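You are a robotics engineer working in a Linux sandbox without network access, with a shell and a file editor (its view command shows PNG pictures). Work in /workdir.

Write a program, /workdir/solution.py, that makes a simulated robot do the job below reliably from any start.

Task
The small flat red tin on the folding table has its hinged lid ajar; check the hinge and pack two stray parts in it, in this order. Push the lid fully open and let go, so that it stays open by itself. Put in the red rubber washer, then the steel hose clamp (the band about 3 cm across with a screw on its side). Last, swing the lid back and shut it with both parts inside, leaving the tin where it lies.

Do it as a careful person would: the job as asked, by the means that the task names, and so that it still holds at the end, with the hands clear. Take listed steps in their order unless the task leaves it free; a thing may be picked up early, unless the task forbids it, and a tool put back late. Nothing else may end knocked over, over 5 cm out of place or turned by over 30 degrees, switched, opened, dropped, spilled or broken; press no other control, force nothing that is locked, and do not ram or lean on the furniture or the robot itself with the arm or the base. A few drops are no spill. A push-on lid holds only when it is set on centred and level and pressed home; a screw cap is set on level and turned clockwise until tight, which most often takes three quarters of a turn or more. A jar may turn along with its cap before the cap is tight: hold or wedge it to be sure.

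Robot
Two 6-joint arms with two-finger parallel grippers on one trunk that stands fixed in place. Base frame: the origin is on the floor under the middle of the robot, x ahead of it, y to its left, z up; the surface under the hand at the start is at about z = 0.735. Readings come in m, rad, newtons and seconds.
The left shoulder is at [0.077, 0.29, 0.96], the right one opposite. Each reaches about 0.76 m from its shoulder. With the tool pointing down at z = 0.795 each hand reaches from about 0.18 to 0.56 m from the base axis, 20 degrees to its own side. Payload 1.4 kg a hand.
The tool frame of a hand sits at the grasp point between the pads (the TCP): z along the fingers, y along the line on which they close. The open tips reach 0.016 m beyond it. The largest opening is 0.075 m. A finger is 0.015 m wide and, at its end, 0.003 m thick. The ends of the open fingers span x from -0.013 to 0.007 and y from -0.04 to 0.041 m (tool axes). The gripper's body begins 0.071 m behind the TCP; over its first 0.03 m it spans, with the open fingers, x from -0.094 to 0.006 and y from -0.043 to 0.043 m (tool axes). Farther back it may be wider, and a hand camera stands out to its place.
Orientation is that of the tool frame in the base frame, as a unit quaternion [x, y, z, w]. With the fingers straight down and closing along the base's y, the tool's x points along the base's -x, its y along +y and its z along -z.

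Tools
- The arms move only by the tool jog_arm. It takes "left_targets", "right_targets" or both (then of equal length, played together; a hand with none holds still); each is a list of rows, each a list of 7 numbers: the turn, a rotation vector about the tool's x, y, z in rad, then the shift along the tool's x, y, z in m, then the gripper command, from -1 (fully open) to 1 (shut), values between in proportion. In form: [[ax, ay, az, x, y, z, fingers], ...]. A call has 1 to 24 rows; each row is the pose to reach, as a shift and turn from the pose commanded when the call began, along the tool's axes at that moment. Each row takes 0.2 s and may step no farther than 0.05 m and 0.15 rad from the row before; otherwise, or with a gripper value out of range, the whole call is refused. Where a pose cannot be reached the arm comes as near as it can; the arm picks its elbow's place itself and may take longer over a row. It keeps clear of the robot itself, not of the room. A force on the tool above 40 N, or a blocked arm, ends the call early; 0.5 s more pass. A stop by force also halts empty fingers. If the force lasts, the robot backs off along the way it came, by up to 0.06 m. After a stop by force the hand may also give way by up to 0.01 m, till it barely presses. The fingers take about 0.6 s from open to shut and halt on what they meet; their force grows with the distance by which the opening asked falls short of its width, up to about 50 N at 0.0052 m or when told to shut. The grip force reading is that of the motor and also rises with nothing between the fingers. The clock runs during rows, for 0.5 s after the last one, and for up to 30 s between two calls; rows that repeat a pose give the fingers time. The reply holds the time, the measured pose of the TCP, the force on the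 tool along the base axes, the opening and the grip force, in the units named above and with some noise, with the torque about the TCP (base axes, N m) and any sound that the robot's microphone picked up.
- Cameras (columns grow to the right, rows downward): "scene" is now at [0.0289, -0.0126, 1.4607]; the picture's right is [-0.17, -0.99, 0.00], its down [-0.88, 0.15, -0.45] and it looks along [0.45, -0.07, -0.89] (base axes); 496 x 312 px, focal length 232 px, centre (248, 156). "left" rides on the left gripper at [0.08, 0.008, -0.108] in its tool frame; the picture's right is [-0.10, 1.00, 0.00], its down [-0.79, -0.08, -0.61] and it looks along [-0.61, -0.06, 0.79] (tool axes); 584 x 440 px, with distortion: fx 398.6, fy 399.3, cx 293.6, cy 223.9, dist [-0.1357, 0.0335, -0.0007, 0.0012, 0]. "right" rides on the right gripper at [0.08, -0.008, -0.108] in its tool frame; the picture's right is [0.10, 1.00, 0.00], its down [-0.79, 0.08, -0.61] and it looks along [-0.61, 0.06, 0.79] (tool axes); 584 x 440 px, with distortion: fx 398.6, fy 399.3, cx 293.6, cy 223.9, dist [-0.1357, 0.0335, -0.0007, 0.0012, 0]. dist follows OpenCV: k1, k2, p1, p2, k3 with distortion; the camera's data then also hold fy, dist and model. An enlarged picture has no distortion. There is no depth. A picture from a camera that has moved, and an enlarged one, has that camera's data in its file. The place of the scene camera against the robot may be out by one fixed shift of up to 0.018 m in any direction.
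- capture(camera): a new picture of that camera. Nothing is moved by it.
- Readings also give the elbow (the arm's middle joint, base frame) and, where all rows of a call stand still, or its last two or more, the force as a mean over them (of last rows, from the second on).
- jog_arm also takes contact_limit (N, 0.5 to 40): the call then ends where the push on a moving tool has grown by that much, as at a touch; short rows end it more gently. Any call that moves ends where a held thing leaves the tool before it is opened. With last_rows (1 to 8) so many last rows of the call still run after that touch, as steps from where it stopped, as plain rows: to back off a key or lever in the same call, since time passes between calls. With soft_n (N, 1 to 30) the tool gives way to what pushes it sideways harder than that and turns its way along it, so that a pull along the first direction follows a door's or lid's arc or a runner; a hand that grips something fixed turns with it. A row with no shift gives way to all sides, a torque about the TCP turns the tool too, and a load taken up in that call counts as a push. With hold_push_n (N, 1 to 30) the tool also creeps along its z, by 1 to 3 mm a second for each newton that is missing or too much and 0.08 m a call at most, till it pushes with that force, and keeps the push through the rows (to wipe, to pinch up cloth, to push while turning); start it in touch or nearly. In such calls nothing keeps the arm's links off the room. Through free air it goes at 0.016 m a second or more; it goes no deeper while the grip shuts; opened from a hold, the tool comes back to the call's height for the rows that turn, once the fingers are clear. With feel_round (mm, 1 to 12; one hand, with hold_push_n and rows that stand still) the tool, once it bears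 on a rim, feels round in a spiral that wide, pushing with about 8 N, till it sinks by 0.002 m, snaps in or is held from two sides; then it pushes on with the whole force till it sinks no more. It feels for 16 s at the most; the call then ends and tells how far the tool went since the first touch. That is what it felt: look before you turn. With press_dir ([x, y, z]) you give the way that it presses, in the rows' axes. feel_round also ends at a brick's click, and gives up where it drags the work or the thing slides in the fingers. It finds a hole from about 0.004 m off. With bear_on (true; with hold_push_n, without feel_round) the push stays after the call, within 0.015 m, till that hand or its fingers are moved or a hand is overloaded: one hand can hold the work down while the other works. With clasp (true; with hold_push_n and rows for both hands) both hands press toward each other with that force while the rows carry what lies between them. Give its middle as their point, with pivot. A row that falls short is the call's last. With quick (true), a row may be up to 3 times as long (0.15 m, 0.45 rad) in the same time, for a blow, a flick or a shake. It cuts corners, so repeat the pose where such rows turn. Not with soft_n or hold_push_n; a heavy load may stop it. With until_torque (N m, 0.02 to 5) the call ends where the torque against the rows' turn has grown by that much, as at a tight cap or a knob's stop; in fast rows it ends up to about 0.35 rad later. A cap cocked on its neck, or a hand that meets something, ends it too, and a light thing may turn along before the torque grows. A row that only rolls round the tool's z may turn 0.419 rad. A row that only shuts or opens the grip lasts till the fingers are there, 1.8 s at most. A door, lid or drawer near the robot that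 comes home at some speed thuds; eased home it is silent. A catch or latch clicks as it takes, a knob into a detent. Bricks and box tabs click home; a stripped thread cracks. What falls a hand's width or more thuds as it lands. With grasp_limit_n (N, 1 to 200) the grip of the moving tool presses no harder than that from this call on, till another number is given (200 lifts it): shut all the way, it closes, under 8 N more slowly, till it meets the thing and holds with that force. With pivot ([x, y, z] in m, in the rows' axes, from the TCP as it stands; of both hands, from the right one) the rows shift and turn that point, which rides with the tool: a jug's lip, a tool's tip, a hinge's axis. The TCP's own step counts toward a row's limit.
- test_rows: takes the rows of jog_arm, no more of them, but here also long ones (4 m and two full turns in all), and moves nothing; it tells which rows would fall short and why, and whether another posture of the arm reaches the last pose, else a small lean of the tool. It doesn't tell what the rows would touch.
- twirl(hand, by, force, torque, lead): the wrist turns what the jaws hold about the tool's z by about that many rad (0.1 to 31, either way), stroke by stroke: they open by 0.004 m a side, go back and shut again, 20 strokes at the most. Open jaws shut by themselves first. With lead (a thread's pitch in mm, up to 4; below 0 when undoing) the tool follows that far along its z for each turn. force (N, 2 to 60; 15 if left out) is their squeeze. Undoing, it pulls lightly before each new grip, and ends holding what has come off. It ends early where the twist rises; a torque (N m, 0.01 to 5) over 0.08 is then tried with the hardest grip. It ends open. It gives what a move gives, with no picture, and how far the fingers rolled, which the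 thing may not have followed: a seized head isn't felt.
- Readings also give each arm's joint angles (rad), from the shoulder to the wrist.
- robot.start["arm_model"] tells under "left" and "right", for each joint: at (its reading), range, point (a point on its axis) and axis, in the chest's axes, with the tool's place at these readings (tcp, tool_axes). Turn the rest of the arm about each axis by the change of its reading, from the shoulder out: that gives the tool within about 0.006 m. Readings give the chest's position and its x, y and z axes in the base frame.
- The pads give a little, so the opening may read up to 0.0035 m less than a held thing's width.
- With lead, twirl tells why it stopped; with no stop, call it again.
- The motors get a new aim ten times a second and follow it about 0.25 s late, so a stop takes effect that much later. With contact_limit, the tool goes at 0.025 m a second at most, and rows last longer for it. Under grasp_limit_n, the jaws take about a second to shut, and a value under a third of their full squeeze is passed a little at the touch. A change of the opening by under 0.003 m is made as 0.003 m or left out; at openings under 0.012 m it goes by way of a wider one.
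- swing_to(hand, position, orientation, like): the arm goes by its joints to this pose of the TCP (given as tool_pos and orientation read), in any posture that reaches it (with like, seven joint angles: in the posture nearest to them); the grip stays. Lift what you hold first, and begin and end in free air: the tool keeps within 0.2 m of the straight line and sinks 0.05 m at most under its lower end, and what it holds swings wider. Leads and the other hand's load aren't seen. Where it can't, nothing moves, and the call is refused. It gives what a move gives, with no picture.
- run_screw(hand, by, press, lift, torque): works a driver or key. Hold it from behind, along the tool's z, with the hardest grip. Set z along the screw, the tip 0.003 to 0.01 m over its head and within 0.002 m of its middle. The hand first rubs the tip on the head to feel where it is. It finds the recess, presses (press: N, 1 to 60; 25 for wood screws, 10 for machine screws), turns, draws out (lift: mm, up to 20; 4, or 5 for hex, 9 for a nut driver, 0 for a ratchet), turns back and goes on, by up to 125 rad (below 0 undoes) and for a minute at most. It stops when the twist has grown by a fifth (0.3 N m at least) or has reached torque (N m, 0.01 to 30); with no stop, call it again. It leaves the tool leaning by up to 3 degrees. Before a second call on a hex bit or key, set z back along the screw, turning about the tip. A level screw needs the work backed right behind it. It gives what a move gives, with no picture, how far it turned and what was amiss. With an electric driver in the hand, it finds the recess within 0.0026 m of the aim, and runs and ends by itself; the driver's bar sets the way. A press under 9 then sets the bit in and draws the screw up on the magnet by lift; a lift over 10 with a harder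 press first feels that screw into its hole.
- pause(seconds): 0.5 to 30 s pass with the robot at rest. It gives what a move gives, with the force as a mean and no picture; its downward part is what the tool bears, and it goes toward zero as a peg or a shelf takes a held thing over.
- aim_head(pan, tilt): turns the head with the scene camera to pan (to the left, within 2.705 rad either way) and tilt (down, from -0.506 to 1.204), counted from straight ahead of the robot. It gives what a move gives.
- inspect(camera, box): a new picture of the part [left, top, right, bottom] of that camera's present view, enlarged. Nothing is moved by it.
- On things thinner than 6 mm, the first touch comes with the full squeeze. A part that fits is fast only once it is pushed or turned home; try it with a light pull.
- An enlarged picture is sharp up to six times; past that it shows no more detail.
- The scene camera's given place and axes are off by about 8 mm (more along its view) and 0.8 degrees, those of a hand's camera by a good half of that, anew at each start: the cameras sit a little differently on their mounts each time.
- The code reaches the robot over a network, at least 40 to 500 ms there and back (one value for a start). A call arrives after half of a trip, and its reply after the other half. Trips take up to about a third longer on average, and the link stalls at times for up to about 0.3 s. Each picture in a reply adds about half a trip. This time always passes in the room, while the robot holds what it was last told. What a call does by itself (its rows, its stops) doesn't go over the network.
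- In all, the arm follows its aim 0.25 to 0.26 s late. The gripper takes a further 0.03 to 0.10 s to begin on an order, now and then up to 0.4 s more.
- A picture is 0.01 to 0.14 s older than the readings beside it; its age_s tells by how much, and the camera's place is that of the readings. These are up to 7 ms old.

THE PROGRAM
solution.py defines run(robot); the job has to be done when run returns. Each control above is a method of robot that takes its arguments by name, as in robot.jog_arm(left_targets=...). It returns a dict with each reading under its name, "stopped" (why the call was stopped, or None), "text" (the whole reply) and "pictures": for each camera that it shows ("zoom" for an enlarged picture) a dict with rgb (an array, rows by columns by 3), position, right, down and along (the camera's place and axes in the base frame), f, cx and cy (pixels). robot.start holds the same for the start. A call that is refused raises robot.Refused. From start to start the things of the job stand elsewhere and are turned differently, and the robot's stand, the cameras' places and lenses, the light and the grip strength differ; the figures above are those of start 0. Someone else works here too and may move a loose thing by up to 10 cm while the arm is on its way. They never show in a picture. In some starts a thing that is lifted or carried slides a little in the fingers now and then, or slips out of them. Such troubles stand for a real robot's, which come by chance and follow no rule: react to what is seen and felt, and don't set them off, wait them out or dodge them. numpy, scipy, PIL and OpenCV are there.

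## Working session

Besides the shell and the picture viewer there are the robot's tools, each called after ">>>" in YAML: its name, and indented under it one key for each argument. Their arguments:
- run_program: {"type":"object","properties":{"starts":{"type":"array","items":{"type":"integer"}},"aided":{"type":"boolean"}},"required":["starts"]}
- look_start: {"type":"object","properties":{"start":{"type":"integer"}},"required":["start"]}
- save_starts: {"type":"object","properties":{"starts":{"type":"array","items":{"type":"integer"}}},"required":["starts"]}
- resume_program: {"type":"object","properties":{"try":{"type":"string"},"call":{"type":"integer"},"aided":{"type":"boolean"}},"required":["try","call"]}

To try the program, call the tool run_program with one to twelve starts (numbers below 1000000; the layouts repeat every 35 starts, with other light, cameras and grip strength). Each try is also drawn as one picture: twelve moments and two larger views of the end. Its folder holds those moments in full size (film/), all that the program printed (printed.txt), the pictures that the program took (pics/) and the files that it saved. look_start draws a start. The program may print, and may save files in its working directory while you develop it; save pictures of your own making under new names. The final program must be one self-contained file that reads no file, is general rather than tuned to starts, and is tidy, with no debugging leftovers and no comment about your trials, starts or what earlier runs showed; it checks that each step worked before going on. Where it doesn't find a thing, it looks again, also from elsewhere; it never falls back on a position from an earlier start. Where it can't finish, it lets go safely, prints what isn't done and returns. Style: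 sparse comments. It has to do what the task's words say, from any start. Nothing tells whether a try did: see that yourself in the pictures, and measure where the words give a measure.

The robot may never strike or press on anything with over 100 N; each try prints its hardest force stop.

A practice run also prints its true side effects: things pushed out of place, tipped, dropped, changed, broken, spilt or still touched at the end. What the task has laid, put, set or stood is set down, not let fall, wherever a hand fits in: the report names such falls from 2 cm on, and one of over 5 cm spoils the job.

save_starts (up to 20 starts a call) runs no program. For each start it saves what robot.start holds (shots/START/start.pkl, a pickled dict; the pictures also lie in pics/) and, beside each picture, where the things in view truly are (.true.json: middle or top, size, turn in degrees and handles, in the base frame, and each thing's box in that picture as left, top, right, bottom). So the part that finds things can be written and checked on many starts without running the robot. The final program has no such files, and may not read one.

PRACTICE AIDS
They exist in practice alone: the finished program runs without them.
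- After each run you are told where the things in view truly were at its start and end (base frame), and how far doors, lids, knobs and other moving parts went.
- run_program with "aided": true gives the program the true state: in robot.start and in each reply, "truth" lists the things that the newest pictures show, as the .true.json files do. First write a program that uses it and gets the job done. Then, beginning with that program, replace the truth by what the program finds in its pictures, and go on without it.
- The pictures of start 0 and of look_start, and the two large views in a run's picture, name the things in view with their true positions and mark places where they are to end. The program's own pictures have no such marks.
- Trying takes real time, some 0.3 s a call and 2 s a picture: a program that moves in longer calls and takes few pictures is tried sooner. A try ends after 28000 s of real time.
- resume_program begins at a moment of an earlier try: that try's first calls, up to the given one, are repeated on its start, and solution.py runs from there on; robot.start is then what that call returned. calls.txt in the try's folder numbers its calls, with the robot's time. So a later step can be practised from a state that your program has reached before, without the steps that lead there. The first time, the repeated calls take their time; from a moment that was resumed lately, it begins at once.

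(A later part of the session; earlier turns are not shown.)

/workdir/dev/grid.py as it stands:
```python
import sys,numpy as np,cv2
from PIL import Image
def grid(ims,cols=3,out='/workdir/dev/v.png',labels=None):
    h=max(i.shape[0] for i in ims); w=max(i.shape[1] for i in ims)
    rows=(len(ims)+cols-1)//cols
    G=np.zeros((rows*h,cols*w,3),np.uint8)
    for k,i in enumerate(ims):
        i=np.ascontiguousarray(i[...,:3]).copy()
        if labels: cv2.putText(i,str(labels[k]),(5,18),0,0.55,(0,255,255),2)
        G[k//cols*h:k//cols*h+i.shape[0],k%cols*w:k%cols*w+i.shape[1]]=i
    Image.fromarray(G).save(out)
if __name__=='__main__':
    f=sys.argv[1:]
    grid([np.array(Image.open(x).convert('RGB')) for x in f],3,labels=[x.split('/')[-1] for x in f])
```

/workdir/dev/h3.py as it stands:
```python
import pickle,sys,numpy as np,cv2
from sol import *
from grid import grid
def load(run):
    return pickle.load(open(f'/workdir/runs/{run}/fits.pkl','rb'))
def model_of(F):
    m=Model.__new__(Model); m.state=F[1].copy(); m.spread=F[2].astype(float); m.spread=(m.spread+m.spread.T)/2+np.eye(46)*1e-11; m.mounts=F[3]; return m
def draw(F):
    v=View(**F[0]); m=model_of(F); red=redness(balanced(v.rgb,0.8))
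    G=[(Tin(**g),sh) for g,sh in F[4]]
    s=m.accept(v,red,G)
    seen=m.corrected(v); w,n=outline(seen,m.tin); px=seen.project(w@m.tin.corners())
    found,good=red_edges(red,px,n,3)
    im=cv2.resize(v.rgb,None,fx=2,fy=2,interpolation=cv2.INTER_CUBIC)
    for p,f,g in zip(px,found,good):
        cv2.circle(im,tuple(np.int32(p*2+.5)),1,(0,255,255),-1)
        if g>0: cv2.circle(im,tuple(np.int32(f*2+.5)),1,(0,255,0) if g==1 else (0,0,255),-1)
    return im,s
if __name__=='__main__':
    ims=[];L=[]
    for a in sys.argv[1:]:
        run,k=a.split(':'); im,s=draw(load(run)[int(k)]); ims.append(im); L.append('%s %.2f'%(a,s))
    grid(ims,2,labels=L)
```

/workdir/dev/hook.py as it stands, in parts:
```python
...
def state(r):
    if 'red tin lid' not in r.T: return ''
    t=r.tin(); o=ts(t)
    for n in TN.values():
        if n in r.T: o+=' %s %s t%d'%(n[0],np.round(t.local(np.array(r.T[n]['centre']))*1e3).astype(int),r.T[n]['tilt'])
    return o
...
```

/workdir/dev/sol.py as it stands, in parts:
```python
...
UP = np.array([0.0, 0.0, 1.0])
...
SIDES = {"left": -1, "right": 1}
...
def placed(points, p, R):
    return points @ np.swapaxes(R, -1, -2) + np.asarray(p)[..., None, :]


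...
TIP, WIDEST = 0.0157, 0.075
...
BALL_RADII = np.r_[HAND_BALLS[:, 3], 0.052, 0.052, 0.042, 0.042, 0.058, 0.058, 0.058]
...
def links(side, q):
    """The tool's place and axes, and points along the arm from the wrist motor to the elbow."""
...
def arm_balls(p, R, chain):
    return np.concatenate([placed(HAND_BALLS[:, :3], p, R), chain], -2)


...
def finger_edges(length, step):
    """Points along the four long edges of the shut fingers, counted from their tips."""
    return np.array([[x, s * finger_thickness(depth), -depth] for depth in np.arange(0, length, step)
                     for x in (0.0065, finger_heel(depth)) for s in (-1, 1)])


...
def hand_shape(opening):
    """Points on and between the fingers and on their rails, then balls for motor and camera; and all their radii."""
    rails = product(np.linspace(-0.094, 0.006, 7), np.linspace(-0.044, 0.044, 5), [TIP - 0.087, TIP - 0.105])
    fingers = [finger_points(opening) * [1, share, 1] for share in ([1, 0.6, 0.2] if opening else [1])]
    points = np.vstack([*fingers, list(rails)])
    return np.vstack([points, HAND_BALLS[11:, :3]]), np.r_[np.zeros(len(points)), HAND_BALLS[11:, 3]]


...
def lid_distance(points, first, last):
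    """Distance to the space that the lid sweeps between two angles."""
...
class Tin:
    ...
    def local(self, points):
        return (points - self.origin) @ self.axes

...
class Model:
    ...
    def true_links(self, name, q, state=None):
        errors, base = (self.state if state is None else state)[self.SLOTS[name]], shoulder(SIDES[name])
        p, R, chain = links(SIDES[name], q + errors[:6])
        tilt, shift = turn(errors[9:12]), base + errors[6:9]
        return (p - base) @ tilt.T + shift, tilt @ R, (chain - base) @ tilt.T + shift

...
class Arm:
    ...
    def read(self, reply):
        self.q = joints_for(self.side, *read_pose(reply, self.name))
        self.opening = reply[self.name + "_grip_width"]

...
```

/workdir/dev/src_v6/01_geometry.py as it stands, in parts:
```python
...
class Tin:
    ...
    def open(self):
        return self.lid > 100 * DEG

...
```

View /workdir/dev/v.png

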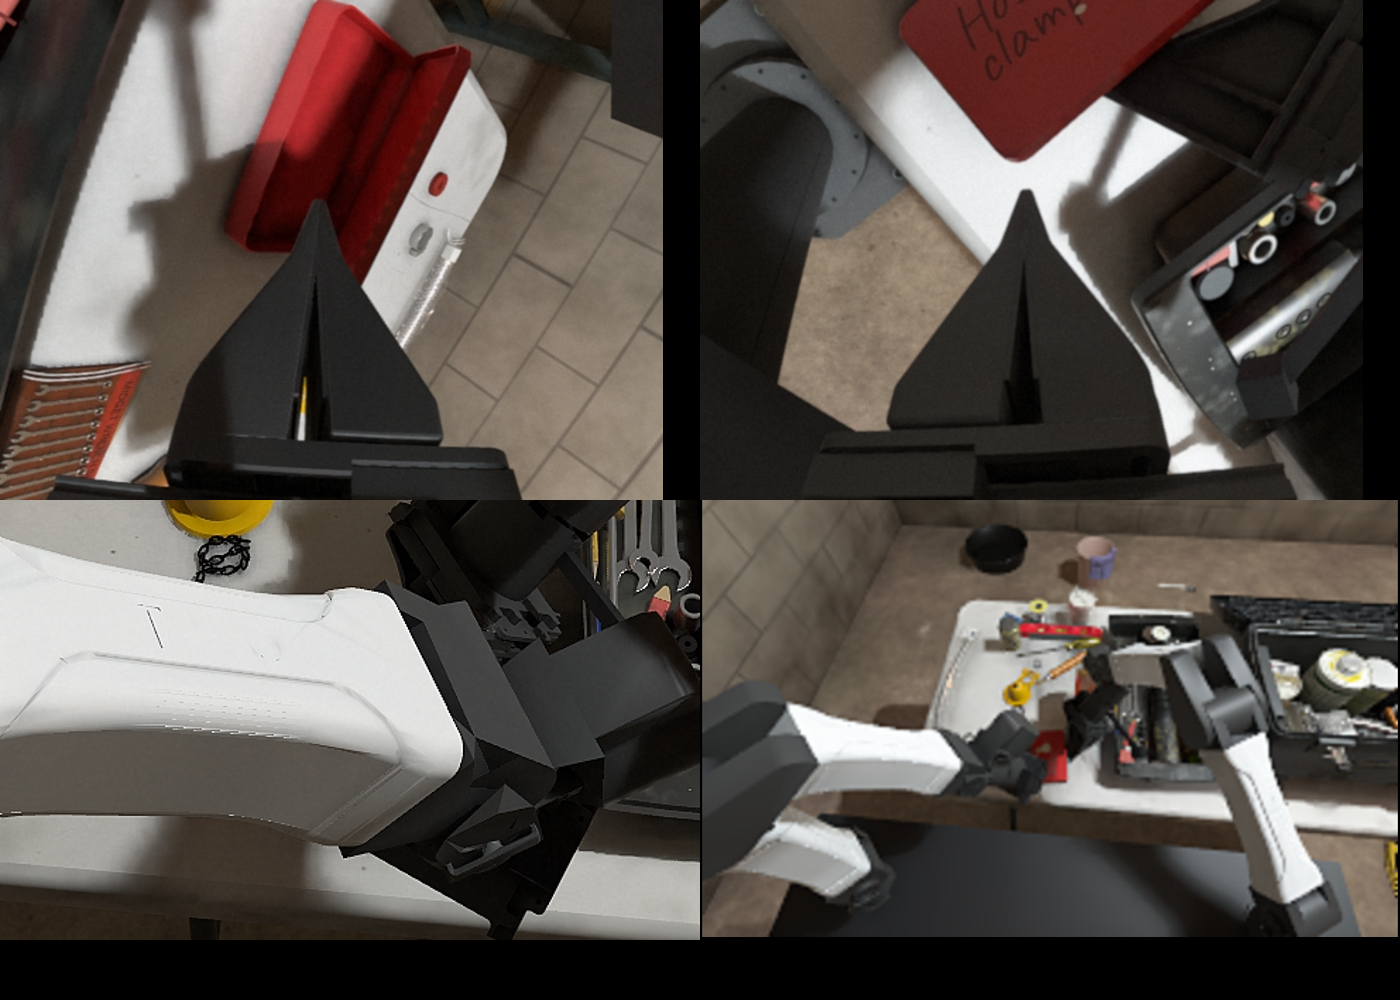

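```bash
cd /workdir/dev; cat t23.py; cat real.py | head -60; cat src/02_model.py | sed -n 1,140p
```

```text
from off import *
from t21 import arms,plan_route
import os
for key in sys.argv[1:]:
    m,g,ps=realcase(key)
    for first,last in ((None,130),(130,55)):
        if first: m.state[45]=first*DEG
        P=LidPlan(m,g,[],last*DEG,np.random.default_rng(int(os.environ.get('S',0)))); t=time.time(); c,pn,pu,hn,h=P.best()
        qh=m.joints(hn,*P.resting(h)[:2]); p,R,_=P.touching(pu,P.first,LEAD_IN); q=m.joints(pn,p-BACK_OFF*R[:,2],R)
        A=arms(m,pn,PARKED.copy(),qh); a=plan_route(A,q); gi=A.gaps(a[None])[0]*1e3 if a is not None else -99
        p,R,_=P.touching(pu,P.last,0.016); A.q=m.joints(pn,p-BACK_OFF*R[:,2],R); b=plan_route(A,PARKED); go=A.gaps(b[None])[0]*1e3
        print(key,last,'c%.1f'%c,desc(m.tin,pn,pu),'H',desc(m.tin,hn,h),'in %.0f out %.0f'%(gi,go),'%.0fs'%(time.time()-t),flush=True)
from off import *
from h3 import load, model_of
from PIL import Image
def view_of(run,n):
    j=json.load(open(f'/workdir/runs/{run}/pics/{n}.json')); j['rgb']=np.array(Image.open(f'/workdir/runs/{run}/pics/{n}.png').convert('RGB'))
    return j
def real(run):
    """model and ground at the first find_parts"""
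    import os
    F=load(run); log=open(f'/workdir/runs/{run}/log.txt').read().split('\n')
    k=0
    for l in log:
        if l.startswith('   fit'): k+=1
        if l.startswith('  found'): break
    m=model_of(F[k]) if k<len(F) else model_of(F[-1])
    zs=sorted(f[:-4] for f in os.listdir(f'/workdir/runs/{run}/pics') if f.endswith('zoom.png'))
    last=F[k-1][0]['rgb']; i=[n for n,z in enumerate(zs) if np.array_equal(view_of(run,z)['rgb'],last)][0]
    g=Ground()
    for z in zs[i+1:i+6]:
        j=view_of(run,z); v=View.of('scene',j); v.hidden=np.zeros(v.rgb.shape[:2],bool); g.add(m.corrected(v),m.tin)
    ps=new_parts()
    import re
    for p in ps:
        l=[l for l in log if l.startswith('  found '+p.name)][0]; x,y=map(int,re.search(r'\((-?\d+), (-?\d+)\)',l).groups()); p.place=m.tin.world(np.array([x,y,0])*1e-3)
    g.classify(ps)
    return m,g,ps
def gpic(m,g):
    im=np.nan_to_num(g.colours).astype(np.uint8).copy()
    for (h,f),c in zip(g.levels,[(0,255,0),(255,0,255)]): im[np.abs(f)<0.0021]=c
    im=cv2.resize(im[120:330,110:330],None,fx=4,fy=4,interpolation=cv2.INTER_NEAREST)
    P=(m.tin.corners()[:20]-g.GRID[120,110])[:,1::-1]/g.CELL*4+2
    cv2.polylines(im,[np.int32(P)],True,(0,255,255),1)
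    return im[::-1,::-1]
if __name__=='__main__':
    from t11 import explain
    for run in sys.argv[1:]:
        m,g,ps=real(run); Image.fromarray(gpic(m,g)).save('/workdir/dev/v.png')
        print(np.round(m.state[:6]/DEG,1),np.round(m.state[18:24]/DEG,1),m.tin)
        for seed in range(2):
            P=LidPlan(m,g,[],130*DEG,np.random.default_rng(seed)); t=time.time(); c,pn,pu,hn,h=P.best()
            print(run,'c%.1f'%c,desc(m.tin,pn,pu),'H',desc(m.tin,hn,h),explain(P,pn,pu,hn,h),'%.0fs'%(time.time()-t),flush=True)
# ---------------------------------------------------------------- pictures and calibration

@dataclass
class View:
    camera: str
    rgb: np.ndarray
    position: np.ndarray
    axes: np.ndarray
    lens: np.ndarray
    dist: np.ndarray
    hidden: np.ndarray = None

    @staticmethod
    def of(camera, picture):
        axes = Rotation.from_matrix(np.c_[picture["right"], picture["down"], picture["along"]]).as_matrix()
        lens = np.array([[picture["f"], 0, picture["cx"]], [0, picture.get("fy", picture["f"]), picture["cy"]], [0, 0, 1]])
        return View(camera, np.asarray(picture["rgb"]), np.array(picture["position"], float), axes, lens,
                    np.array(picture.get("dist", np.zeros(5)), float))

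    def depth(self, points):
        return (points - self.position) @ self.axes[:, 2]

    def project(self, points):
        seen = (points - self.position) @ self.axes
        x, y = np.moveaxis(np.clip(seen[..., :2] / np.maximum(seen[..., 2:], 1e-3), -1.6, 1.6), -1, 0)
        k1, k2, p1, p2, k3 = self.dist
        r = x * x + y * y
        gain = 1 + r * (k1 + r * (k2 + r * k3))
        bent = np.stack([x * gain + 2 * p1 * x * y + p2 * (r + 2 * x * x),
                         y * gain + 2 * p2 * x * y + p1 * (r + 2 * y * y)], -1)
        return bent * np.diag(self.lens)[:2] + self.lens[:2, 2]

    def on_plane(self, pixel, z):
        flat = cv2.undistortPoints(np.array([[pixel]], float), self.lens, self.dist).ravel()
        ray = self.axes @ np.r_[flat, 1]
        return self.position + ray * (z - self.position[2]) / min(ray[2], -0.05)

    def shows(self, pixels):
        return sample(~self.hidden * 1.0, pixels) > 0.99


def sample(image, pixels):
    return map_coordinates(image, [pixels[..., 1], pixels[..., 0]], order=1)


def balanced(rgb, blur):
    image = cv2.GaussianBlur(rgb.astype(np.float32), (0, 0), blur)
    some = image[::4, ::4].reshape(-1, 3)
    grey = some[(some.max(1) < 245) & (some.min(1) > 60) & (some.max(1) < 1.35 * some.min(1))]
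    return image / np.median(grey / grey.mean(1)[:, None], 0) if len(grey) > 50 else image


def redness(image):
    """Each pixel's red chroma, and from 0 to 1 whether it is red paint rather than brown or a red glow in a shadow."""
    r, g, b = np.moveaxis(image, -1, 0)
    chroma = r - 2 * g + b
    share, brown = chroma / (r + g + 12), (g - b) / (np.abs(r - g) + 6)
    tests = [10 * share - 0.5, np.maximum(10 * share - 2.4, chroma / 10 - 0.9), 3.3 - 10 * brown]
    return chroma, np.clip(np.min(tests, 0), 0, 1)


def fingertip_offset(view):
    """The shift of a hand camera (given in tool axes) that puts the open fingers where its picture shows them."""
    strokes = []
    for s in (-1, 1):
        y, edge = s * WIDEST / 2, [s * (WIDEST / 2 + finger_thickness(d)) for d in (0.002, 0.024)]
        strokes += [([0.0065, edge[0], TIP - 0.002], [0.0065, edge[1], TIP - 0.024], 14, [0, s, 0]),
                    ([0.0065, y + s * 0.0006, TIP], [0.0065, y + s * 0.0022, TIP], 3, UP),
                    ([0.0045, y, TIP], [-0.0032, y, TIP], 6, UP),
                    ([-0.0051, y, TIP - 0.001], [-0.0183, y, TIP - 0.016], 12, [-1, 0, 0])]
    points = np.vstack([np.linspace(a, b, n) for a, b, n, _ in strokes])
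    pixels = view.project(points)
    tangent = view.project(points + np.vstack([[np.subtract(b, a) / 20] * n for a, b, n, _ in strokes])) - pixels
    outward = view.project(points + np.vstack([[out] * n for *_, n, out in strokes]) * 0.001) - pixels
    normal = tangent[:, ::-1] * [1, -1] / norm(tangent)[:, None]
    normal *= np.sign(dot(outward, normal))[:, None]
    grey = cv2.GaussianBlur(view.rgb.astype(np.float32).mean(2), (0, 0), 0.7)
    tried = pixels + np.mgrid[-34:35, -34:35].reshape(2, -1).T[:, None]
    step = np.clip(np.log((sample(grey, tried + 2 * normal) + 15) / (sample(grey, tried - 2 * normal) + 15)), -0.3, 0.6)
    near = np.vstack([tried[step[:, half].sum(1).argmax(), half] for half in np.split(np.arange(len(points)), 2)])
    across = near[:, None] + normal[:, None] * np.linspace(-3, 3, 25)[:, None]
    slope = sample(grey, across + 0.6 * normal[:, None]) - sample(grey, across - 0.6 * normal[:, None])
    found, good = across[np.arange(len(points)), slope.argmax(1)], slope.max(1) > 8
    fit = least_squares(lambda shift: good * dot(view.project(points - shift) - found, normal), np.zeros(3),
                        loss="cauchy", f_scale=0.7, x_scale=0.001)
    return fit.x if (good & (np.abs(fit.fun) < 1)).mean() > 0.8 else None


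def outline(view, tin):
    """Points on the tin's silhouette, as weights of its corners, and their outward normals in the picture."""
    corners = view.project(tin.corners()).astype(np.float32)
    split = len(BODY_POINTS)
    hulls = [cv2.convexHull(corners[a:b], returnPoints=False)[:, 0] + a for a, b in [(0, split), (split, None)]]
    weights, normals = [], []
    for hull, other in (hulls, hulls[::-1]):
        ahead = np.roll(hull, -1)
        side = corners[ahead] - corners[hull]
        run = np.r_[0, np.cumsum(norm(side))]
        at = np.arange(0, run[-1], max(run[-1] / 110, 3))
        k = np.searchsorted(run, at, side="right") - 1
        share = ((at - run[k]) / norm(side[k]))[:, None]
        weight = np.eye(len(corners))[hull[k]] * (1 - share) + np.eye(len(corners))[ahead[k]] * share
        normal = side[k, ::-1] * [1, -1] / norm(side[k])[:, None]
        free = [all(cv2.pointPolygonTest(corners[other], tuple(map(float, p + out * n)), True) < most
                    for out, most in [(0, 0.0), (3, -2.0)]) for p, n in zip(weight @ corners, normal)]
        weights.append(weight[free])
        normals.append(normal[free])
    return np.vstack(weights), np.vstack(normals)


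def red_edges(red, pixels, normals, reach):
    """Where red paint ends along each normal, and a weight: low where red bleeds into a dark shadow, 0 for no edge."""
    offsets = np.arange(-reach - 3, reach + 6.1, 0.5)
    across = pixels[:, None] + normals[:, None] * offsets[:, None]
    chroma, paint = sample(red[0], across), sample(red[1], across)
    slope = chroma[:, 5:-13] - chroma[:, 7:-11]
    weight = (slope > 2.5) * (paint[:, 1:-17] > 0.6) * np.where(paint[:, 12:-6] < 0.4, 1, 0.3 * (paint[:, 18:] < 0.4))
    weight[:, 1:-1] *= (slope[:, 1:-1] >= slope[:, :-2]) & (slope[:, 1:-1] >= slope[:, 2:])
    i, j = np.arange(len(pixels)), (slope * weight**2)[:, 1:-1].argmax(1) + 1
    a, b, c = slope[i, j - 1], slope[i, j], slope[i, j + 1]
    between = (weight[i, j] > 0) * 0.25 * (a - c) / (a - 2 * b + c - 1e-6)
    return pixels + normals * (offsets[j + 6] + between)[:, None], weight[i, j]


def red_patches(view, red):
    """A third-size picture: 1 where red, 0 where not, in between where an arm hides the table."""
    patches = np.where(view.hidden, 0.4, red[1]).astype(np.float32)
    return cv2.resize(patches, None, fx=1 / 3, fy=1 / 3, interpolation=cv2.INTER_AREA)


def match_silhouette(view, patches, tin, reach):
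    """How well the tin's silhouette covers red and is edged by other colours, and at what shift in pixels."""
    corners = (view.project(tin.corners()) - 1) / 3
    low = corners.min(0).astype(int) - 5
    size = corners.max(0).astype(int) + 6 - low
    shape = np.zeros(size[::-1], np.float32)
    for part in np.split(np.int32((corners - low) * 16), [len(BODY_POINTS)]):
        cv2.fillConvexPoly(shape, cv2.convexHull(part), 1, shift=4)
    border = cv2.dilate(shape, np.ones((9, 9))) - shape
    reach = int(reach / 3)
```

```bash
cd /workdir/dev; cat > t28.py <<'E'
import numpy; numpy.set_printoptions(linewidth=250,precision=1,suppress=True)
import pickle,sys,glob,re
from sol import *
from h3 import load,model_of
DENSE=np.vstack([finger_edges(0.07,0.001)+TIP*UP,hand_shape(0.0)[0][hand_shape(0.0)[1]==0]])
for d in sorted(glob.glob('/workdir/runs/03[1-9]_*')+glob.glob('/workdir/runs/04*')):
    r=d.split('/')[-1]
    try: M=pickle.load(open(d+'/moves.pkl','rb')); F=load(r)
    except Exception: continue
    log=open(d+'/log.txt').read().split('\n'); k=0; plans=[]
    for l in log:
        if l.startswith('   fit'): k+=1
        if l.startswith('lidplan'): plans.append((k,l))
    goes=[m for m in M if m['who'][-3:]==['push_lid','go_in','glide']]
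    out=[]
    for m,(k,l) in zip(goes,plans):
        mod=model_of(F[min(k+2,len(F)-1)] if ' H -' not in l else F[min(k+1,len(F)-1)])
        mod.state[45]=model_of(F[k]).state[45]
        tin=mod.tin
        def clear(q):
            p,R=mod.true_links(m['name'],q)[:2]; return lid_distance(tin.local(placed(DENSE,p,R)),tin.lid,tin.lid).min()*1e3
        Q=np.vstack([np.linspace(a,b,5) for a,b in zip(np.vstack([m['path'][:-1]]),m['path'][1:])])
        out.append('%s: path %.1f end %.1f got %.1f'%(l.split()[1],clear(Q),clear(m['path'][-1]),clear(m['q'])))
    print(r,' | '.join(out),flush=True)
E
python t28.py
```

```text
031_start140 44->130: path 8.9 end 8.9 got 10.3 | 130->55: path 12.0 end 12.0 got 12.5 | 7->0: path 12.0 end 12.0 got 9.1 | 10->0: path 12.0 end 12.0 got 11.5 | 10->0: path 12.0 end 12.0 got 10.0 | 10->0: path 12.0 end 12.0 got 9.5 | 10->0: path 12.0 end 12.0 got 8.1 | 21->0: path 12.0 end 12.0 got 15.2 | 10->0: path 12.0 end 12.0 got 13.2 | 10->0: path 12.0 end 12.0 got 8.6 | 11->0: path 12.0 end 12.0 got 12.4 | 10->0: path 12.0 end 12.0 got 10.0 | 21->0: path 12.0 end 12.0 got 10.6 | 10->0: path 12.0 end 12.0 got 8.7
031_start141 44->130: path 9.1 end 9.1 got 10.9 | 129->55: path 11.9 end 11.9 got 12.2 | 53->0: path 12.0 end 12.0 got 11.7
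031_start142 44->130: path 8.2 end 8.2 got 7.9 | 130->55: path 11.7 end 11.7 got 12.9 | 55->0: path 12.0 end 12.0 got 13.4
031_start143 44->130: path 8.8 end 8.8 got 8.1 | 130->55: path 11.9 end 11.9 got 15.3 | 55->0: path 12.0 end 12.0 got 12.7
031_start144 45->130: path 9.6 end 10.5 got 8.3 | 130->55: path 11.5 end 11.5 got 11.8 | 51->0: path 12.0 end 12.0 got 7.7
031_start145 45->130: path 8.4 end 8.4 got 7.8 | 130->55: path 11.7 end 11.7 got 13.4 | 54->0: path 12.0 end 12.0 got 13.3
031_start146 45->130: path 7.9 end 7.9 got 7.9 | 130->55: path 11.8 end 11.8 got 14.8 | 54->0: path 12.0 end 12.0 got 8.2
031_start147 45->130: path 8.8 end 8.8 got 6.8 | 130->55: path 11.6 end 11.6 got 11.3 | 52->0: path 12.0 end 12.0 got 11.6
031_start148 44->130: path 10.3 end 10.3 got 11.6 | 130->55: path 11.9 end 11.9 got 12.2 | 55->0: path 12.0 end 12.0 got 11.8
031_start149 44->130: path 8.4 end 8.4 got 12.1 | 130->55: path 12.0 end 12.0 got 14.7 | 56->0: path 12.0 end 12.0 got 10.9
031_start150 
031_start151 44->130: path 7.6 end 9.4 got 8.4 | 128->55: path 11.9 end 11.9 got 13.3 | 53->0: path 12.0 end 12.0 got 8.8
032_start140 44->130: path 7.3 end 7.3 got 6.7 | 130->55: path 12.0 end 12.0 got 13.0 | 56->0: path 12.1 end 12.1 got 12.3
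032_start148 44->130: path 10.1 end 10.1 got 11.6 | 130->55: path 12.0 end 12.0 got 14.3 | 55->0: path 12.0 end 12.0 got 8.2
032_start150 45->130: path 8.5 end 8.5 got 8.0 | 130->55: path 11.7 end 11.7 got 12.7 | 53->0: path 12.0 end 12.0 got 11.5
032_start152 45->130: path 9.1 end 9.1 got 9.4 | 130->55: path 11.8 end 11.8 got 11.8 | 55->0: path 12.0 end 12.0 got 10.8
032_start153 44->130: path 8.5 end 8.5 got 7.9 | 130->55: path 11.9 end 11.9 got 12.5 | 54->0: path 12.0 end 12.0 got 10.6
032_start154 45->130: path 0.4 end 3.7 got 0.7 | 130->55: path 11.9 end 11.9 got 10.3 | 52->0: path 12.0 end 12.0 got 10.9
032_start155 45->130: path 9.8 end 9.8 got 11.4 | 130->55: path 11.9 end 11.9 got 15.3 | 56->0: path 12.0 end 12.0 got 12.0
032_start156 44->130: path 8.5 end 8.5 got 8.0 | 130->55: path 11.9 end 11.9 got 15.1 | 54->0: path 12.3 end 12.3 got 10.9
032_start157 45->130: path 9.3 end 9.3 got 12.7 | 130->55: path 11.9 end 11.9 got 13.8 | 55->0: path 12.0 end 12.0 got 12.3
032_start158 44->130: path 8.9 end 8.9 got 15.9 | 128->55: path 8.1 end 10.6 got 7.0 | 55->0: path 12.4 end 12.4 got 11.0
032_start159 44->130: path 11.5 end 11.5 got 14.1 | 130->55: path 11.6 end 11.6 got 11.6 | 55->0: path 12.0 end 12.0 got 11.7
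032_start160 44->130: path 10.6 end 10.6 got 12.6 | 130->55: path 11.8 end 11.8 got 11.8 | 54->0: path 12.0 end 12.0 got 11.9
033_start161 44->130: path 11.3 end 11.3 got 14.0 | 129->55: path 11.7 end 11.7 got 11.0 | 54->0: path 12.0 end 12.0 got 6.5
033_start162 45->130: path 10.7 end 10.7 got 10.9 | 130->55: path 11.9 end 11.9 got 11.7 | 54->0: path 12.0 end 12.0 got 12.4
033_start163 45->130: path 9.3 end 9.3 got 10.4 | 130->55: path 11.7 end 11.7 got 11.7 | 52->0: path 12.0 end 12.0 got 9.3
033_start164 44->130: path 7.9 end 7.9 got 8.0 | 130->55: path 11.9 end 11.9 got 16.1 | 54->0: path 12.0 end 12.0 got 12.8
033_start165 45->130: path 11.7 end 11.7 got 12.9 | 130->55: path 11.5 end 11.5 got 12.5 | 55->0: path 12.0 end 12.0 got 12.2
033_start166 45->130: path 9.1 end 9.1 got 7.3 | 130->55: path 11.7 end 11.8 got 12.0 | 51->0: path 12.0 end 12.0 got 13.3
033_start167 44->130: path -0.6 end 3.6 got 2.1 | 129->55: path 11.8 end 11.8 got 14.3 | 52->130: path 9.7 end 9.7 got 6.8 | 129->55: path 11.9 end 11.9 got 12.8 | 52->0: path 12.0 end 12.0 got 8.4
033_start168 44->130: path 9.2 end 9.2 got 11.0 | 129->55: path 10.2 end 10.2 got 10.6 | 53->130: path 5.7 end 5.7 got 3.8 | 129->55: path 9.5 end 9.5 got 6.9 | 58->0: path 12.0 end 12.0 got 9.7
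033_start169 44->130: path 8.5 end 8.5 got 8.1 | 130->55: path 11.9 end 11.9 got 11.4 | 56->0: path 12.0 end 12.0 got 10.9
033_start170 44->130: path 9.7 end 9.7 got 9.2 | 130->55: path 11.8 end 11.8 got 16.7 | 54->0: path 12.0 end 12.0 got 10.1
033_start171 45->130: path -1.6 end 3.5 got 5.1 | 129->55: path 11.5 end 11.5 got 11.7 | 55->0: path 12.0 end 12.0 got 8.7
033_start172 44->130: path 2.8 end 4.3 got 4.9 | 130->55: path 11.8 end 11.8 got 10.8 | 53->0: path 12.0 end 12.0 got 12.0
034_start167 44->130: path 9.5 end 10.0 got 8.9 | 129->55: path 11.8 end 11.8 got 14.9 | 55->0: path 12.0 end 12.0 got 10.0
034_start168 44->130: path 9.4 end 9.4 got 10.2 | 128->55: path 9.5 end 9.5 got 9.1 | 57->0: path 12.0 end 12.0 got 13.9
034_start171 45->130: path 9.9 end 9.9 got 12.7 | 130->55: path 11.5 end 11.5 got 11.6 | 56->0: path 12.0 end 12.0 got 9.2
034_start173 44->130: path 8.0 end 8.0 got 6.9 | 130->55: path 11.9 end 11.9 got 13.5 | 55->0: path 12.0 end 12.0 got 12.1
034_start174 45->130: path 10.5 end 10.5 got 12.9 | 130->55: path 11.7 end 11.7 got 9.9 | 54->0: path 12.0 end 12.0 got 8.4
034_start175 44->130: path 11.7 end 11.7 got 12.1 | 129->55: path 11.9 end 11.9 got 15.4 | 57->0: path 12.1 end 12.1 got 14.3
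034_start176 44->130: path -1.0 end 2.1 got 3.0
034_start177 45->130: path 8.7 end 8.7 got 8.7 | 130->55: path 11.7 end 11.7 got 12.9 | 54->0: path 11.9 end 11.9 got 12.8
034_start178 44->130: path 8.4 end 8.4 got 7.4 | 130->55: path 11.8 end 11.8 got 14.5 | 55->0: path 12.0 end 12.0 got 12.5
034_start179 44->130: path 10.2 end 10.2 got 7.2 | 130->55: path 11.7 end 11.7 got 13.0 | 54->0: path 12.0 end 12.0 got 13.3
034_start180 44->130: path 8.7 end 8.7 got 9.9 | 130->55: path 11.7 end 11.7 got 14.7 | 56->0: path 12.0 end 12.0 got 10.2
034_start181 45->130: path 8.9 end 8.9 got 11.1 | 130->55: path 11.9 end 11.9 got 11.8 | 54->0: path 12.0 end 12.0 got 10.8
```

```bash
cd /workdir/dev; grep -h "lidplan 4" /workdir/runs/032_start154/log.txt /workdir/runs/033_start{167,171,172}/log.txt; grep -h "lidplan 5" /workdir/runs/033_start168/log.txt; python - <<'E'
import pickle,numpy as np
np.set_printoptions(precision=2,suppress=True,linewidth=200)
M=pickle.load(open('/workdir/runs/034_start168/moves.pkl','rb'))
for m in M:
    if 19<=m['call']<=30 or 46<=m['call']<=56 or 73<=m['call']<=84: print(m['call'],m['name'],len(m['path']),'aim',m['path'][-1],'got-aim',m['q']-m['path'][-1],m['F'])
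E
sed -n 24,30p /workdir/runs/034_start168/calls.txt; cat off.py | head -50
```

```text
lidplan 45->130 c2.0 P r [ 6 54] lean40@   8 x@ 104 H l [-41 -33] lean37@-131 x@ -41
lidplan 44->130 c2.1 P l [ 3 11] lean42@ 171 x@  80 H r [ 48 -33] lean30@ -43 x@-132
lidplan 45->130 c3.0 P r [-40   2] lean21@ 134 x@  68 H l [ 18 -36] lean38@  -5 x@  85
lidplan 44->130 c2.0 P r [40 14] lean39@   4 x@ 129 H l [-19  -9] lean46@-107 x@ -12
lidplan 53->130 c1.8 P r [ 28 289] lean35@ -10 x@-155 H l [-32 -20] lean46@-162 x@ 145
lidplan 58->0 c0.0 P r [0 0] lean23@ -72 x@ -33 H -
19 right 15 aim [0.86 0.41 1.43 1.13 1.57 0.02] got-aim [0.   0.   0.   0.   0.   0.01] [0.9, 1.3, 2.4]
21 right 12 aim [ 0.93  0.45  1.55  0.88  1.59 -1.03] got-aim [ 0. -0.  0.  0.  0.  0.] [-0.3, -0.2, 2.2]
23 right 20 aim [0.86 0.47 1.5  0.89 1.58 1.  ] got-aim [ 0.   -0.    0.01 -0.01 -0.   -0.  ] [-2.3, -2.7, -0.6]
25 right 12 aim [ 0.6   0.94  0.81  1.41  1.15 -0.34] got-aim [ 0.    0.01 -0.01 -0.06  0.    0.  ] [-12.3, -6.2, -2.9]
27 right 10 aim [1.3  0.24 2.11 0.33 2.15 0.17] got-aim [ 0.01 -0.04 -0.03  0.12 -0.04  0.02] [0.7, 6.1, -0.9]
28 right 19 aim [-0.15  0.    1.65  1.4   1.57  0.  ] got-aim [-0.02 -0.04  0.03 -0.01 -0.03 -0.02] [0.8, -1.2, 1.0]
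29 right 2 aim [-0.15  0.    1.65  1.4   1.57  0.  ] got-aim [-0.01 -0.   -0.    0.   -0.01 -0.  ] [-1.5, -1.3, -0.9]
46 right 15 aim [0.86 0.41 1.43 1.13 1.57 0.02] got-aim [-0.    0.01  0.01 -0.    0.    0.01] [3.5, 1.8, 1.6]
48 right 12 aim [ 0.93  0.45  1.55  0.89  1.59 -1.02] got-aim [ 0.   -0.    0.    0.    0.01  0.  ] [0.0, 0.2, 1.8]
50 right 20 aim [0.87 0.47 1.5  0.89 1.58 1.  ] got-aim [ 0.    0.   -0.01  0.01  0.   -0.  ] [-6.7, -5.9, -1.1]
52 right 12 aim [ 0.6   0.94  0.81  1.41  1.15 -0.33] got-aim [ 0.   -0.01  0.01 -0.05  0.01  0.01] [-6.5, -3.5, -2.2]
54 right 10 aim [1.3  0.24 2.11 0.33 2.15 0.17] got-aim [ 0.01 -0.02 -0.03  0.1  -0.03  0.03] [1.2, 6.2, -0.2]
55 right 19 aim [-0.15  0.    1.65  1.4   1.57  0.  ] got-aim [-0.02 -0.02  0.01 -0.01 -0.03 -0.03] [-2.6, 2.2, -2.4]
56 right 2 aim [-0.15  0.    1.65  1.4   1.57  0.  ] got-aim [-0.01  0.    0.   -0.   -0.01 -0.  ] [-5.4, -0.5, -4.2]
73 right 15 aim [0.86 0.4  1.43 1.13 1.57 0.02] got-aim [ 0.   -0.01  0.01 -0.    0.    0.01] [0.9, 0.7, 2.2]
75 right 12 aim [ 0.93  0.45  1.55  0.89  1.59 -1.02] got-aim [-0.    0.01 -0.    0.    0.01  0.  ] [2.9, 3.9, 1.3]
77 right 20 aim [0.86 0.47 1.5  0.89 1.58 1.  ] got-aim [ 0.    0.    0.   -0.    0.   -0.01] [-3.2, -3.4, -0.8]
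79 right 12 aim [ 0.6   0.94  0.81  1.41  1.15 -0.34] got-aim [-0.   -0.01  0.01 -0.05  0.    0.01] [-10.1, -6.0, -2.6]
81 right 10 aim [1.3  0.24 2.11 0.33 2.15 0.17] got-aim [ 0.01 -0.02 -0.03  0.1  -0.03  0.03] [0.8, 4.6, -0.1]
83 right 19 aim [-0.15  0.    1.65  1.4   1.57  0.  ] got-aim [-0.02 -0.03  0.02 -0.01 -0.03 -0.03] [0.2, 1.0, -1.6]
24 49.7 s capture
25 53.7 s jog_arm
26 53.8 s capture
27 57.6 s jog_arm
28 62.9 s jog_arm
29 64.1 s jog_arm
30 65.3 s aim_head
import sys,pickle,json,glob,time; sys.path.insert(0,'/workdir/dev')
from sol import *
np.set_printoptions(suppress=True,linewidth=200,precision=3)
def layout(s):
    st=pickle.load(open(f'/workdir/shots/{s}/start.pkl','rb')); T={}
    for f in glob.glob(f'/workdir/shots/{s}/pics/*.true.json'):
        j=json.load(open(f)); j=j if isinstance(j,list) else [v for v in j.values() if isinstance(v,list)][0]
        for t in j: T[t['name']]=t
    l=T['red tin lid']; t=T['hose clamp tin']; m=Model(st)
    m.state[42:]=[t['centre'][0],t['centre'][1],np.arctan2(-l['axis'][1],-l['axis'][0]),np.radians(l['now'])]
    return st,m,T
def desc(tin,name,row):
    if row is None: return '-'
    R=tin.axes.T@leaning(row); b=-R[:,2]
    return '%s %s lean%2.0f@%4.0f x@%4.0f'%(name[0],np.round(row[3:]*1e3).astype(int),np.degrees(np.arccos(b[2])),np.degrees(np.arctan2(b[1],b[0])),np.degrees(np.arctan2(R[1,0],R[0,0])))
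class Prior:
    def __init__(s,tin): s.tin=tin; s.edge=tin.corners()[:60,1].min()-0.006
    def clearance(s,P):
        d=P[...,1]-s.edge; z=P[...,2]-TABLE-0.046
        return np.hypot(np.maximum(d,0),np.maximum(z,0))+np.minimum(np.maximum(d,z),0)
def parts_of(T):
    ps=new_parts()
    for p,n in zip(ps,['new washer','hose clamp']):
        if n not in T: return None
        p.place=np.r_[T[n]['centre'][:2],TABLE]; p.facing=np.radians(T[n]['yaw'])
    return ps
def new_parts(): return [Part("washer", True, 0.0028, 0.0105, 0.0105, 0.006, 0.039), Part("hose clamp", False, 0.011, 0.012, 0.019, 0.009, 0.047)]
_REAL={}
def realcase(key):
    if not _REAL: _REAL.update(pickle.load(open('/workdir/dev/real.pkl','rb')))
    run=[r for r in _REAL if r==key or r.endswith('start'+key)][-1]; st,mo,gd,ps=_REAL[run]
    m=Model.__new__(Model); m.forget(); m.state=st.copy(); m.mounts=mo; g=Ground(); g.__dict__.update(gd)
    return m,g,[Part(**p) for p in ps]
```

```bash
cd /workdir/dev; cat > t29.py <<'E'
import pickle,sys,glob
from sol import *
np.set_printoptions(precision=2,suppress=True,linewidth=220)
rows=[]
for d in sorted(glob.glob('/workdir/runs/03[2-9]_*')+glob.glob('/workdir/runs/04*')):
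    r=d.split('/')[-1]
    try: M=pickle.load(open(d+'/moves.pkl','rb'))
    except Exception: continue
    for m in M:
        if m['who'][-1]!='travel': continue
        q=m['path'][-1]; b=arm_balls(*links(SIDES[m['name']],q))
        near=np.abs(b[:,1])<0.15+BALL_RADII
        front=(b[:,0]-BALL_RADII)[near].min() if near.any() else 1
        k=np.argmin(np.where(near,b[:,0]-BALL_RADII,1))
        rows.append((np.abs(m['q']-q).max(),front,r,m['call'],m['name'],m['who'][-2],q,m['q']-q,k,b[k]))
print(len(rows))
for x in sorted(rows,key=lambda x:-x[0])[:30]: print('%.3f front %.3f'%x[:2],*x[2:])
print()
for x in sorted(rows,key=lambda x:x[1])[:25]: print('%.3f front %.3f'%x[:2],*x[2:])
E
python t29.py
```

```text
1091
0.121 front 0.036 034_start168 27 right calibrate [1.3  0.24 2.11 0.33 2.15 0.17] [ 0.01 -0.04 -0.03  0.12 -0.04  0.02] 22 [ 0.09 -0.18  1.26]
0.103 front 0.035 034_start168 54 right calibrate [1.3  0.24 2.11 0.33 2.15 0.17] [ 0.01 -0.02 -0.03  0.1  -0.03  0.03] 22 [ 0.09 -0.18  1.26]
0.097 front 0.035 034_start168 81 right calibrate [1.3  0.24 2.11 0.33 2.15 0.17] [ 0.01 -0.02 -0.03  0.1  -0.03  0.03] 22 [ 0.09 -0.18  1.26]
0.077 front 0.035 033_start168 27 right calibrate [1.3  0.24 2.11 0.33 2.15 0.17] [ 0.   -0.04 -0.01  0.08 -0.04  0.01] 22 [ 0.09 -0.18  1.26]
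0.058 front 0.195 034_start168 25 right calibrate [ 0.6   0.94  0.81  1.41  1.15 -0.34] [ 0.    0.01 -0.01 -0.06  0.    0.  ] 23 [ 0.25 -0.17  1.12]
0.052 front 0.194 034_start168 52 right calibrate [ 0.6   0.94  0.81  1.41  1.15 -0.33] [ 0.   -0.01  0.01 -0.05  0.01  0.01] 23 [ 0.25 -0.17  1.12]
0.051 front 0.161 032_start148 7 left calibrate [0.75 0.86 0.7  1.41 1.57 0.02] [ 0.   -0.03  0.05 -0.02 -0.   -0.  ] 22 [0.22 0.15 1.19]
0.051 front 0.195 033_start168 25 right calibrate [ 0.6   0.94  0.81  1.41  1.15 -0.34] [ 0.   -0.    0.01 -0.05  0.    0.01] 23 [ 0.25 -0.17  1.12]
0.049 front 0.195 034_start168 79 right calibrate [ 0.6   0.94  0.81  1.41  1.15 -0.34] [-0.   -0.01  0.01 -0.05  0.    0.01] 23 [ 0.25 -0.17  1.12]
0.047 front 0.233 034_start175 52 left line_up [ 0.41  1.08  0.86  1.03  1.21 -1.16] [ 0.   -0.02  0.05 -0.02 -0.01  0.  ] 23 [0.29 0.2  1.09]
0.043 front 0.135 034_start180 110 right line_up [1.   1.01 1.01 0.8  1.66 0.3 ] [ 0.   -0.02  0.04 -0.03  0.01 -0.  ] 23 [ 0.19 -0.1   1.1 ]
0.042 front 0.236 033_start163 38 left line_up [0.42 1.11 0.87 1.09 0.94 0.04] [-0.   -0.02  0.04 -0.02  0.    0.  ] 23 [0.29 0.2  1.08]
0.042 front 0.154 034_start178 131 right line_up [ 0.88  0.96  1.06  1.13  1.39 -1.76] [ 0.   -0.02  0.04 -0.02  0.   -0.01] 23 [ 0.21 -0.12  1.11]
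0.041 front 0.194 033_start169 157 left line_up [0.52 0.87 1.09 1.11 1.2  1.01] [ 0.01 -0.01  0.04 -0.02 -0.    0.  ] 23 [0.25 0.19 1.13]
0.039 front 0.139 032_start156 13 left calibrate [0.99 1.06 0.62 1.42 2.03 0.09] [ 0.   -0.02  0.04 -0.02 -0.   -0.01] 23 [0.2  0.09 1.09]
0.038 front 0.127 033_start172 7 left calibrate [0.68 0.56 1.2  1.21 1.57 0.02] [ 0.   -0.02  0.04 -0.02  0.01 -0.  ] 23 [0.19 0.2  1.18]
0.038 front 1.000 033_start168 29 right park [-0.15  0.    1.65  1.4   1.57  0.  ] [-0.03 -0.04  0.03 -0.01 -0.03 -0.02] 0 [ 0.31 -0.34  1.01]
0.037 front 0.201 032_start158 9 left calibrate [0.61 1.   0.62 1.4  1.53 1.  ] [ 0.   -0.01  0.04 -0.02 -0.   -0.  ] 23 [0.26 0.16 1.1 ]
0.036 front 0.231 032_start159 72 left line_up [ 0.41  0.84  1.32  1.    1.43 -0.99] [ 0.   -0.01  0.04 -0.01 -0.   -0.01] 22 [0.29 0.2  1.19]
0.035 front 1.000 034_start168 28 right retreat [-0.15  0.    1.65  1.4   1.57  0.  ] [-0.02 -0.04  0.03 -0.01 -0.03 -0.02] 0 [ 0.31 -0.34  1.01]
0.035 front 1.000 034_start168 83 right park [-0.15  0.    1.65  1.4   1.57  0.  ] [-0.02 -0.03  0.02 -0.01 -0.03 -0.03] 0 [ 0.31 -0.34  1.01]
0.034 front 0.090 033_start166 7 left calibrate [0.95 0.52 1.34 0.93 1.58 0.02] [ 0.01 -0.01  0.03 -0.02  0.01  0.01] 23 [0.15 0.18 1.19]
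0.033 front 0.303 032_start140 25 right calibrate [ 0.32  1.06  0.6   1.39  1.11 -0.2 ] [-0.   -0.01  0.03 -0.02  0.    0.01] 21 [ 0.36 -0.2   1.14]
0.033 front 0.145 034_start173 73 right line_up [ 0.96  1.06  0.88  1.04  1.36 -0.92] [ 0.   -0.01  0.03 -0.02  0.   -0.  ] 23 [ 0.2  -0.1   1.09]
0.033 front 0.188 034_start175 9 left calibrate [0.58 0.88 0.83 1.2  1.51 1.01] [ 0.   -0.01  0.03 -0.02  0.    0.  ] 23 [0.25 0.18 1.13]
0.031 front 0.158 032_start155 89 right line_up [ 0.92  1.13  0.75  1.17  1.47 -0.83] [ 0.   -0.02  0.03 -0.02  0.01 -0.  ] 23 [ 0.22 -0.09  1.07]
0.030 front 1.000 034_start168 55 right retreat [-0.15  0.    1.65  1.4   1.57  0.  ] [-0.02 -0.02  0.01 -0.01 -0.03 -0.03] 0 [ 0.31 -0.34  1.01]
0.030 front 0.440 034_start167 38 right line_up [ 0.27  1.03  1.01  1.18  1.01 -0.2 ] [-0.   -0.03  0.02 -0.01  0.   -0.01] 19 [ 0.48 -0.18  1.07]
0.030 front 0.071 033_start165 39 right line_up [ 1.21  0.73  1.63  0.6   2.27 -0.27] [-0.   -0.01  0.02 -0.03  0.01 -0.01] 23 [ 0.13 -0.12  1.16]
0.030 front 1.000 033_start172 63 left park [-0.15  0.    1.65  1.4   1.57  0.  ] [ 0.01 -0.03  0.02 -0.01  0.    0.01] 0 [0.31 0.34 1.01]

0.026 front 0.030 032_start150 27 right calibrate [1.31 0.01 2.33 0.49 2.17 0.35] [-0.   -0.01  0.01 -0.03 -0.   -0.02] 21 [ 0.09 -0.19  1.22]
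0.103 front 0.035 034_start168 54 right calibrate [1.3  0.24 2.11 0.33 2.15 0.17] [ 0.01 -0.02 -0.03  0.1  -0.03  0.03] 22 [ 0.09 -0.18  1.26]
0.097 front 0.035 034_start168 81 right calibrate [1.3  0.24 2.11 0.33 2.15 0.17] [ 0.01 -0.02 -0.03  0.1  -0.03  0.03] 22 [ 0.09 -0.18  1.26]
0.077 front 0.035 033_start168 27 right calibrate [1.3  0.24 2.11 0.33 2.15 0.17] [ 0.   -0.04 -0.01  0.08 -0.04  0.01] 22 [ 0.09 -0.18  1.26]
0.121 front 0.036 034_start168 27 right calibrate [1.3  0.24 2.11 0.33 2.15 0.17] [ 0.01 -0.04 -0.03  0.12 -0.04  0.02] 22 [ 0.09 -0.18  1.26]
0.018 front 0.041 032_start159 27 right calibrate [1.18 0.15 2.19 0.41 2.13 0.29] [-0.   -0.01  0.02 -0.02 -0.   -0.01] 22 [ 0.1  -0.21  1.26]
0.007 front 0.042 033_start164 27 right calibrate [1.16 0.14 2.24 0.41 2.12 0.28] [-0.01 -0.   -0.   -0.   -0.01 -0.  ] 22 [ 0.1  -0.21  1.26]
0.011 front 0.043 033_start161 27 right calibrate [1.2  0.2  2.13 0.39 2.15 0.19] [-0.   -0.01  0.    0.01 -0.01 -0.  ] 22 [ 0.1  -0.19  1.26]
0.014 front 0.044 033_start171 27 right calibrate [1.14 0.31 2.01 0.34 2.12 0.14] [-0.   -0.    0.01 -0.01 -0.01 -0.01] 23 [ 0.1  -0.21  1.21]
0.010 front 0.046 032_start153 27 right calibrate [1.23 0.1  2.27 0.39 2.21 0.31] [-0.   -0.01 -0.    0.01 -0.01  0.01] 21 [ 0.1  -0.18  1.22]
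0.008 front 0.046 034_start176 27 right calibrate [1.23 0.28 2.06 0.46 2.11 0.14] [-0.   -0.    0.   -0.   -0.01  0.  ] 22 [ 0.1  -0.17  1.26]
0.013 front 0.046 034_start178 64 left line_up [ 1.23  0.44  2.11 -0.07  1.99 -0.31] [ 0.   -0.   -0.01  0.01 -0.   -0.  ] 23 [0.1  0.17 1.2 ]
0.014 front 0.046 033_start164 39 left line_up [ 1.2   0.4   2.16  0.13  1.97 -0.9 ] [ 0.01 -0.01  0.01 -0.    0.   -0.  ] 23 [0.1  0.19 1.2 ]
0.009 front 0.047 032_start150 47 right line_up [ 1.19  0.39  2.06  0.37  2.03 -0.42] [ 0.    0.    0.   -0.01  0.   -0.  ] 23 [ 0.1  -0.19  1.2 ]
0.010 front 0.048 034_start179 27 right calibrate [1.2  0.08 2.28 0.41 2.14 0.41] [-0.    0.01 -0.01  0.   -0.01  0.  ] 21 [ 0.11 -0.18  1.22]
0.012 front 0.050 033_start166 39 left line_up [ 1.27  0.57  1.86  0.08  1.96 -0.28] [-0.   -0.01  0.    0.01  0.    0.01] 23 [0.11 0.14 1.18]
0.007 front 0.050 034_start179 45 right line_up [ 1.14  0.37  2.17  0.23  1.97 -1.05] [ 0.   -0.01  0.    0.    0.01 -0.  ] 23 [ 0.11 -0.2   1.21]
0.008 front 0.051 034_start168 211 right line_up [ 1.1   0.34  2.3  -0.22  1.8  -0.77] [-0.01 -0.   -0.01  0.01  0.01  0.  ] 23 [ 0.11 -0.2   1.21]
0.011 front 0.051 033_start168 269 right line_up [ 1.13  0.37  2.27 -0.2   1.85 -0.77] [ 0.   -0.01  0.01  0.    0.01 -0.  ] 23 [ 0.11 -0.2   1.21]
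0.011 front 0.051 033_start162 27 right calibrate [1.09 0.17 2.18 0.4  2.12 0.21] [-0.   -0.   -0.    0.   -0.01  0.  ] 22 [ 0.11 -0.21  1.26]
0.018 front 0.051 034_start176 48 left line_up [ 1.12  0.36  2.02  0.48  1.74 -0.88] [-0.   -0.02  0.02  0.    0.   -0.  ] 23 [0.11 0.2  1.21]
0.010 front 0.052 034_start178 27 right calibrate [1.12 0.03 2.34 0.44 2.16 0.3 ] [-0.   -0.    0.   -0.   -0.01 -0.  ] 21 [ 0.11 -0.2   1.22]
0.012 front 0.053 033_start165 27 right calibrate [1.11 0.2  2.15 0.42 2.15 0.2 ] [-0.01 -0.01  0.01 -0.   -0.01 -0.01] 22 [ 0.11 -0.2   1.26]
0.015 front 0.056 032_start154 46 right line_up [ 1.05  0.34  2.4  -0.23  1.99 -1.27] [-0.   -0.01 -0.01  0.    0.02 -0.01] 23 [ 0.11 -0.21  1.21]
0.008 front 0.058 033_start169 27 right calibrate [1.03 0.17 2.19 0.45 2.14 0.21] [-0.   -0.   -0.   -0.   -0.01 -0.  ] 22 [ 0.12 -0.21  1.26]
```

```bash
cd /workdir; cat > solution.py <<'E'
def run(robot):
    print(robot.start["text"][:1500])
    for k in range(2):
        o = robot.pause(seconds=1.0)
        print(o["right_joint angles"], o["right_force"], o["right_torque"])
E
```

```text
(no output)
```

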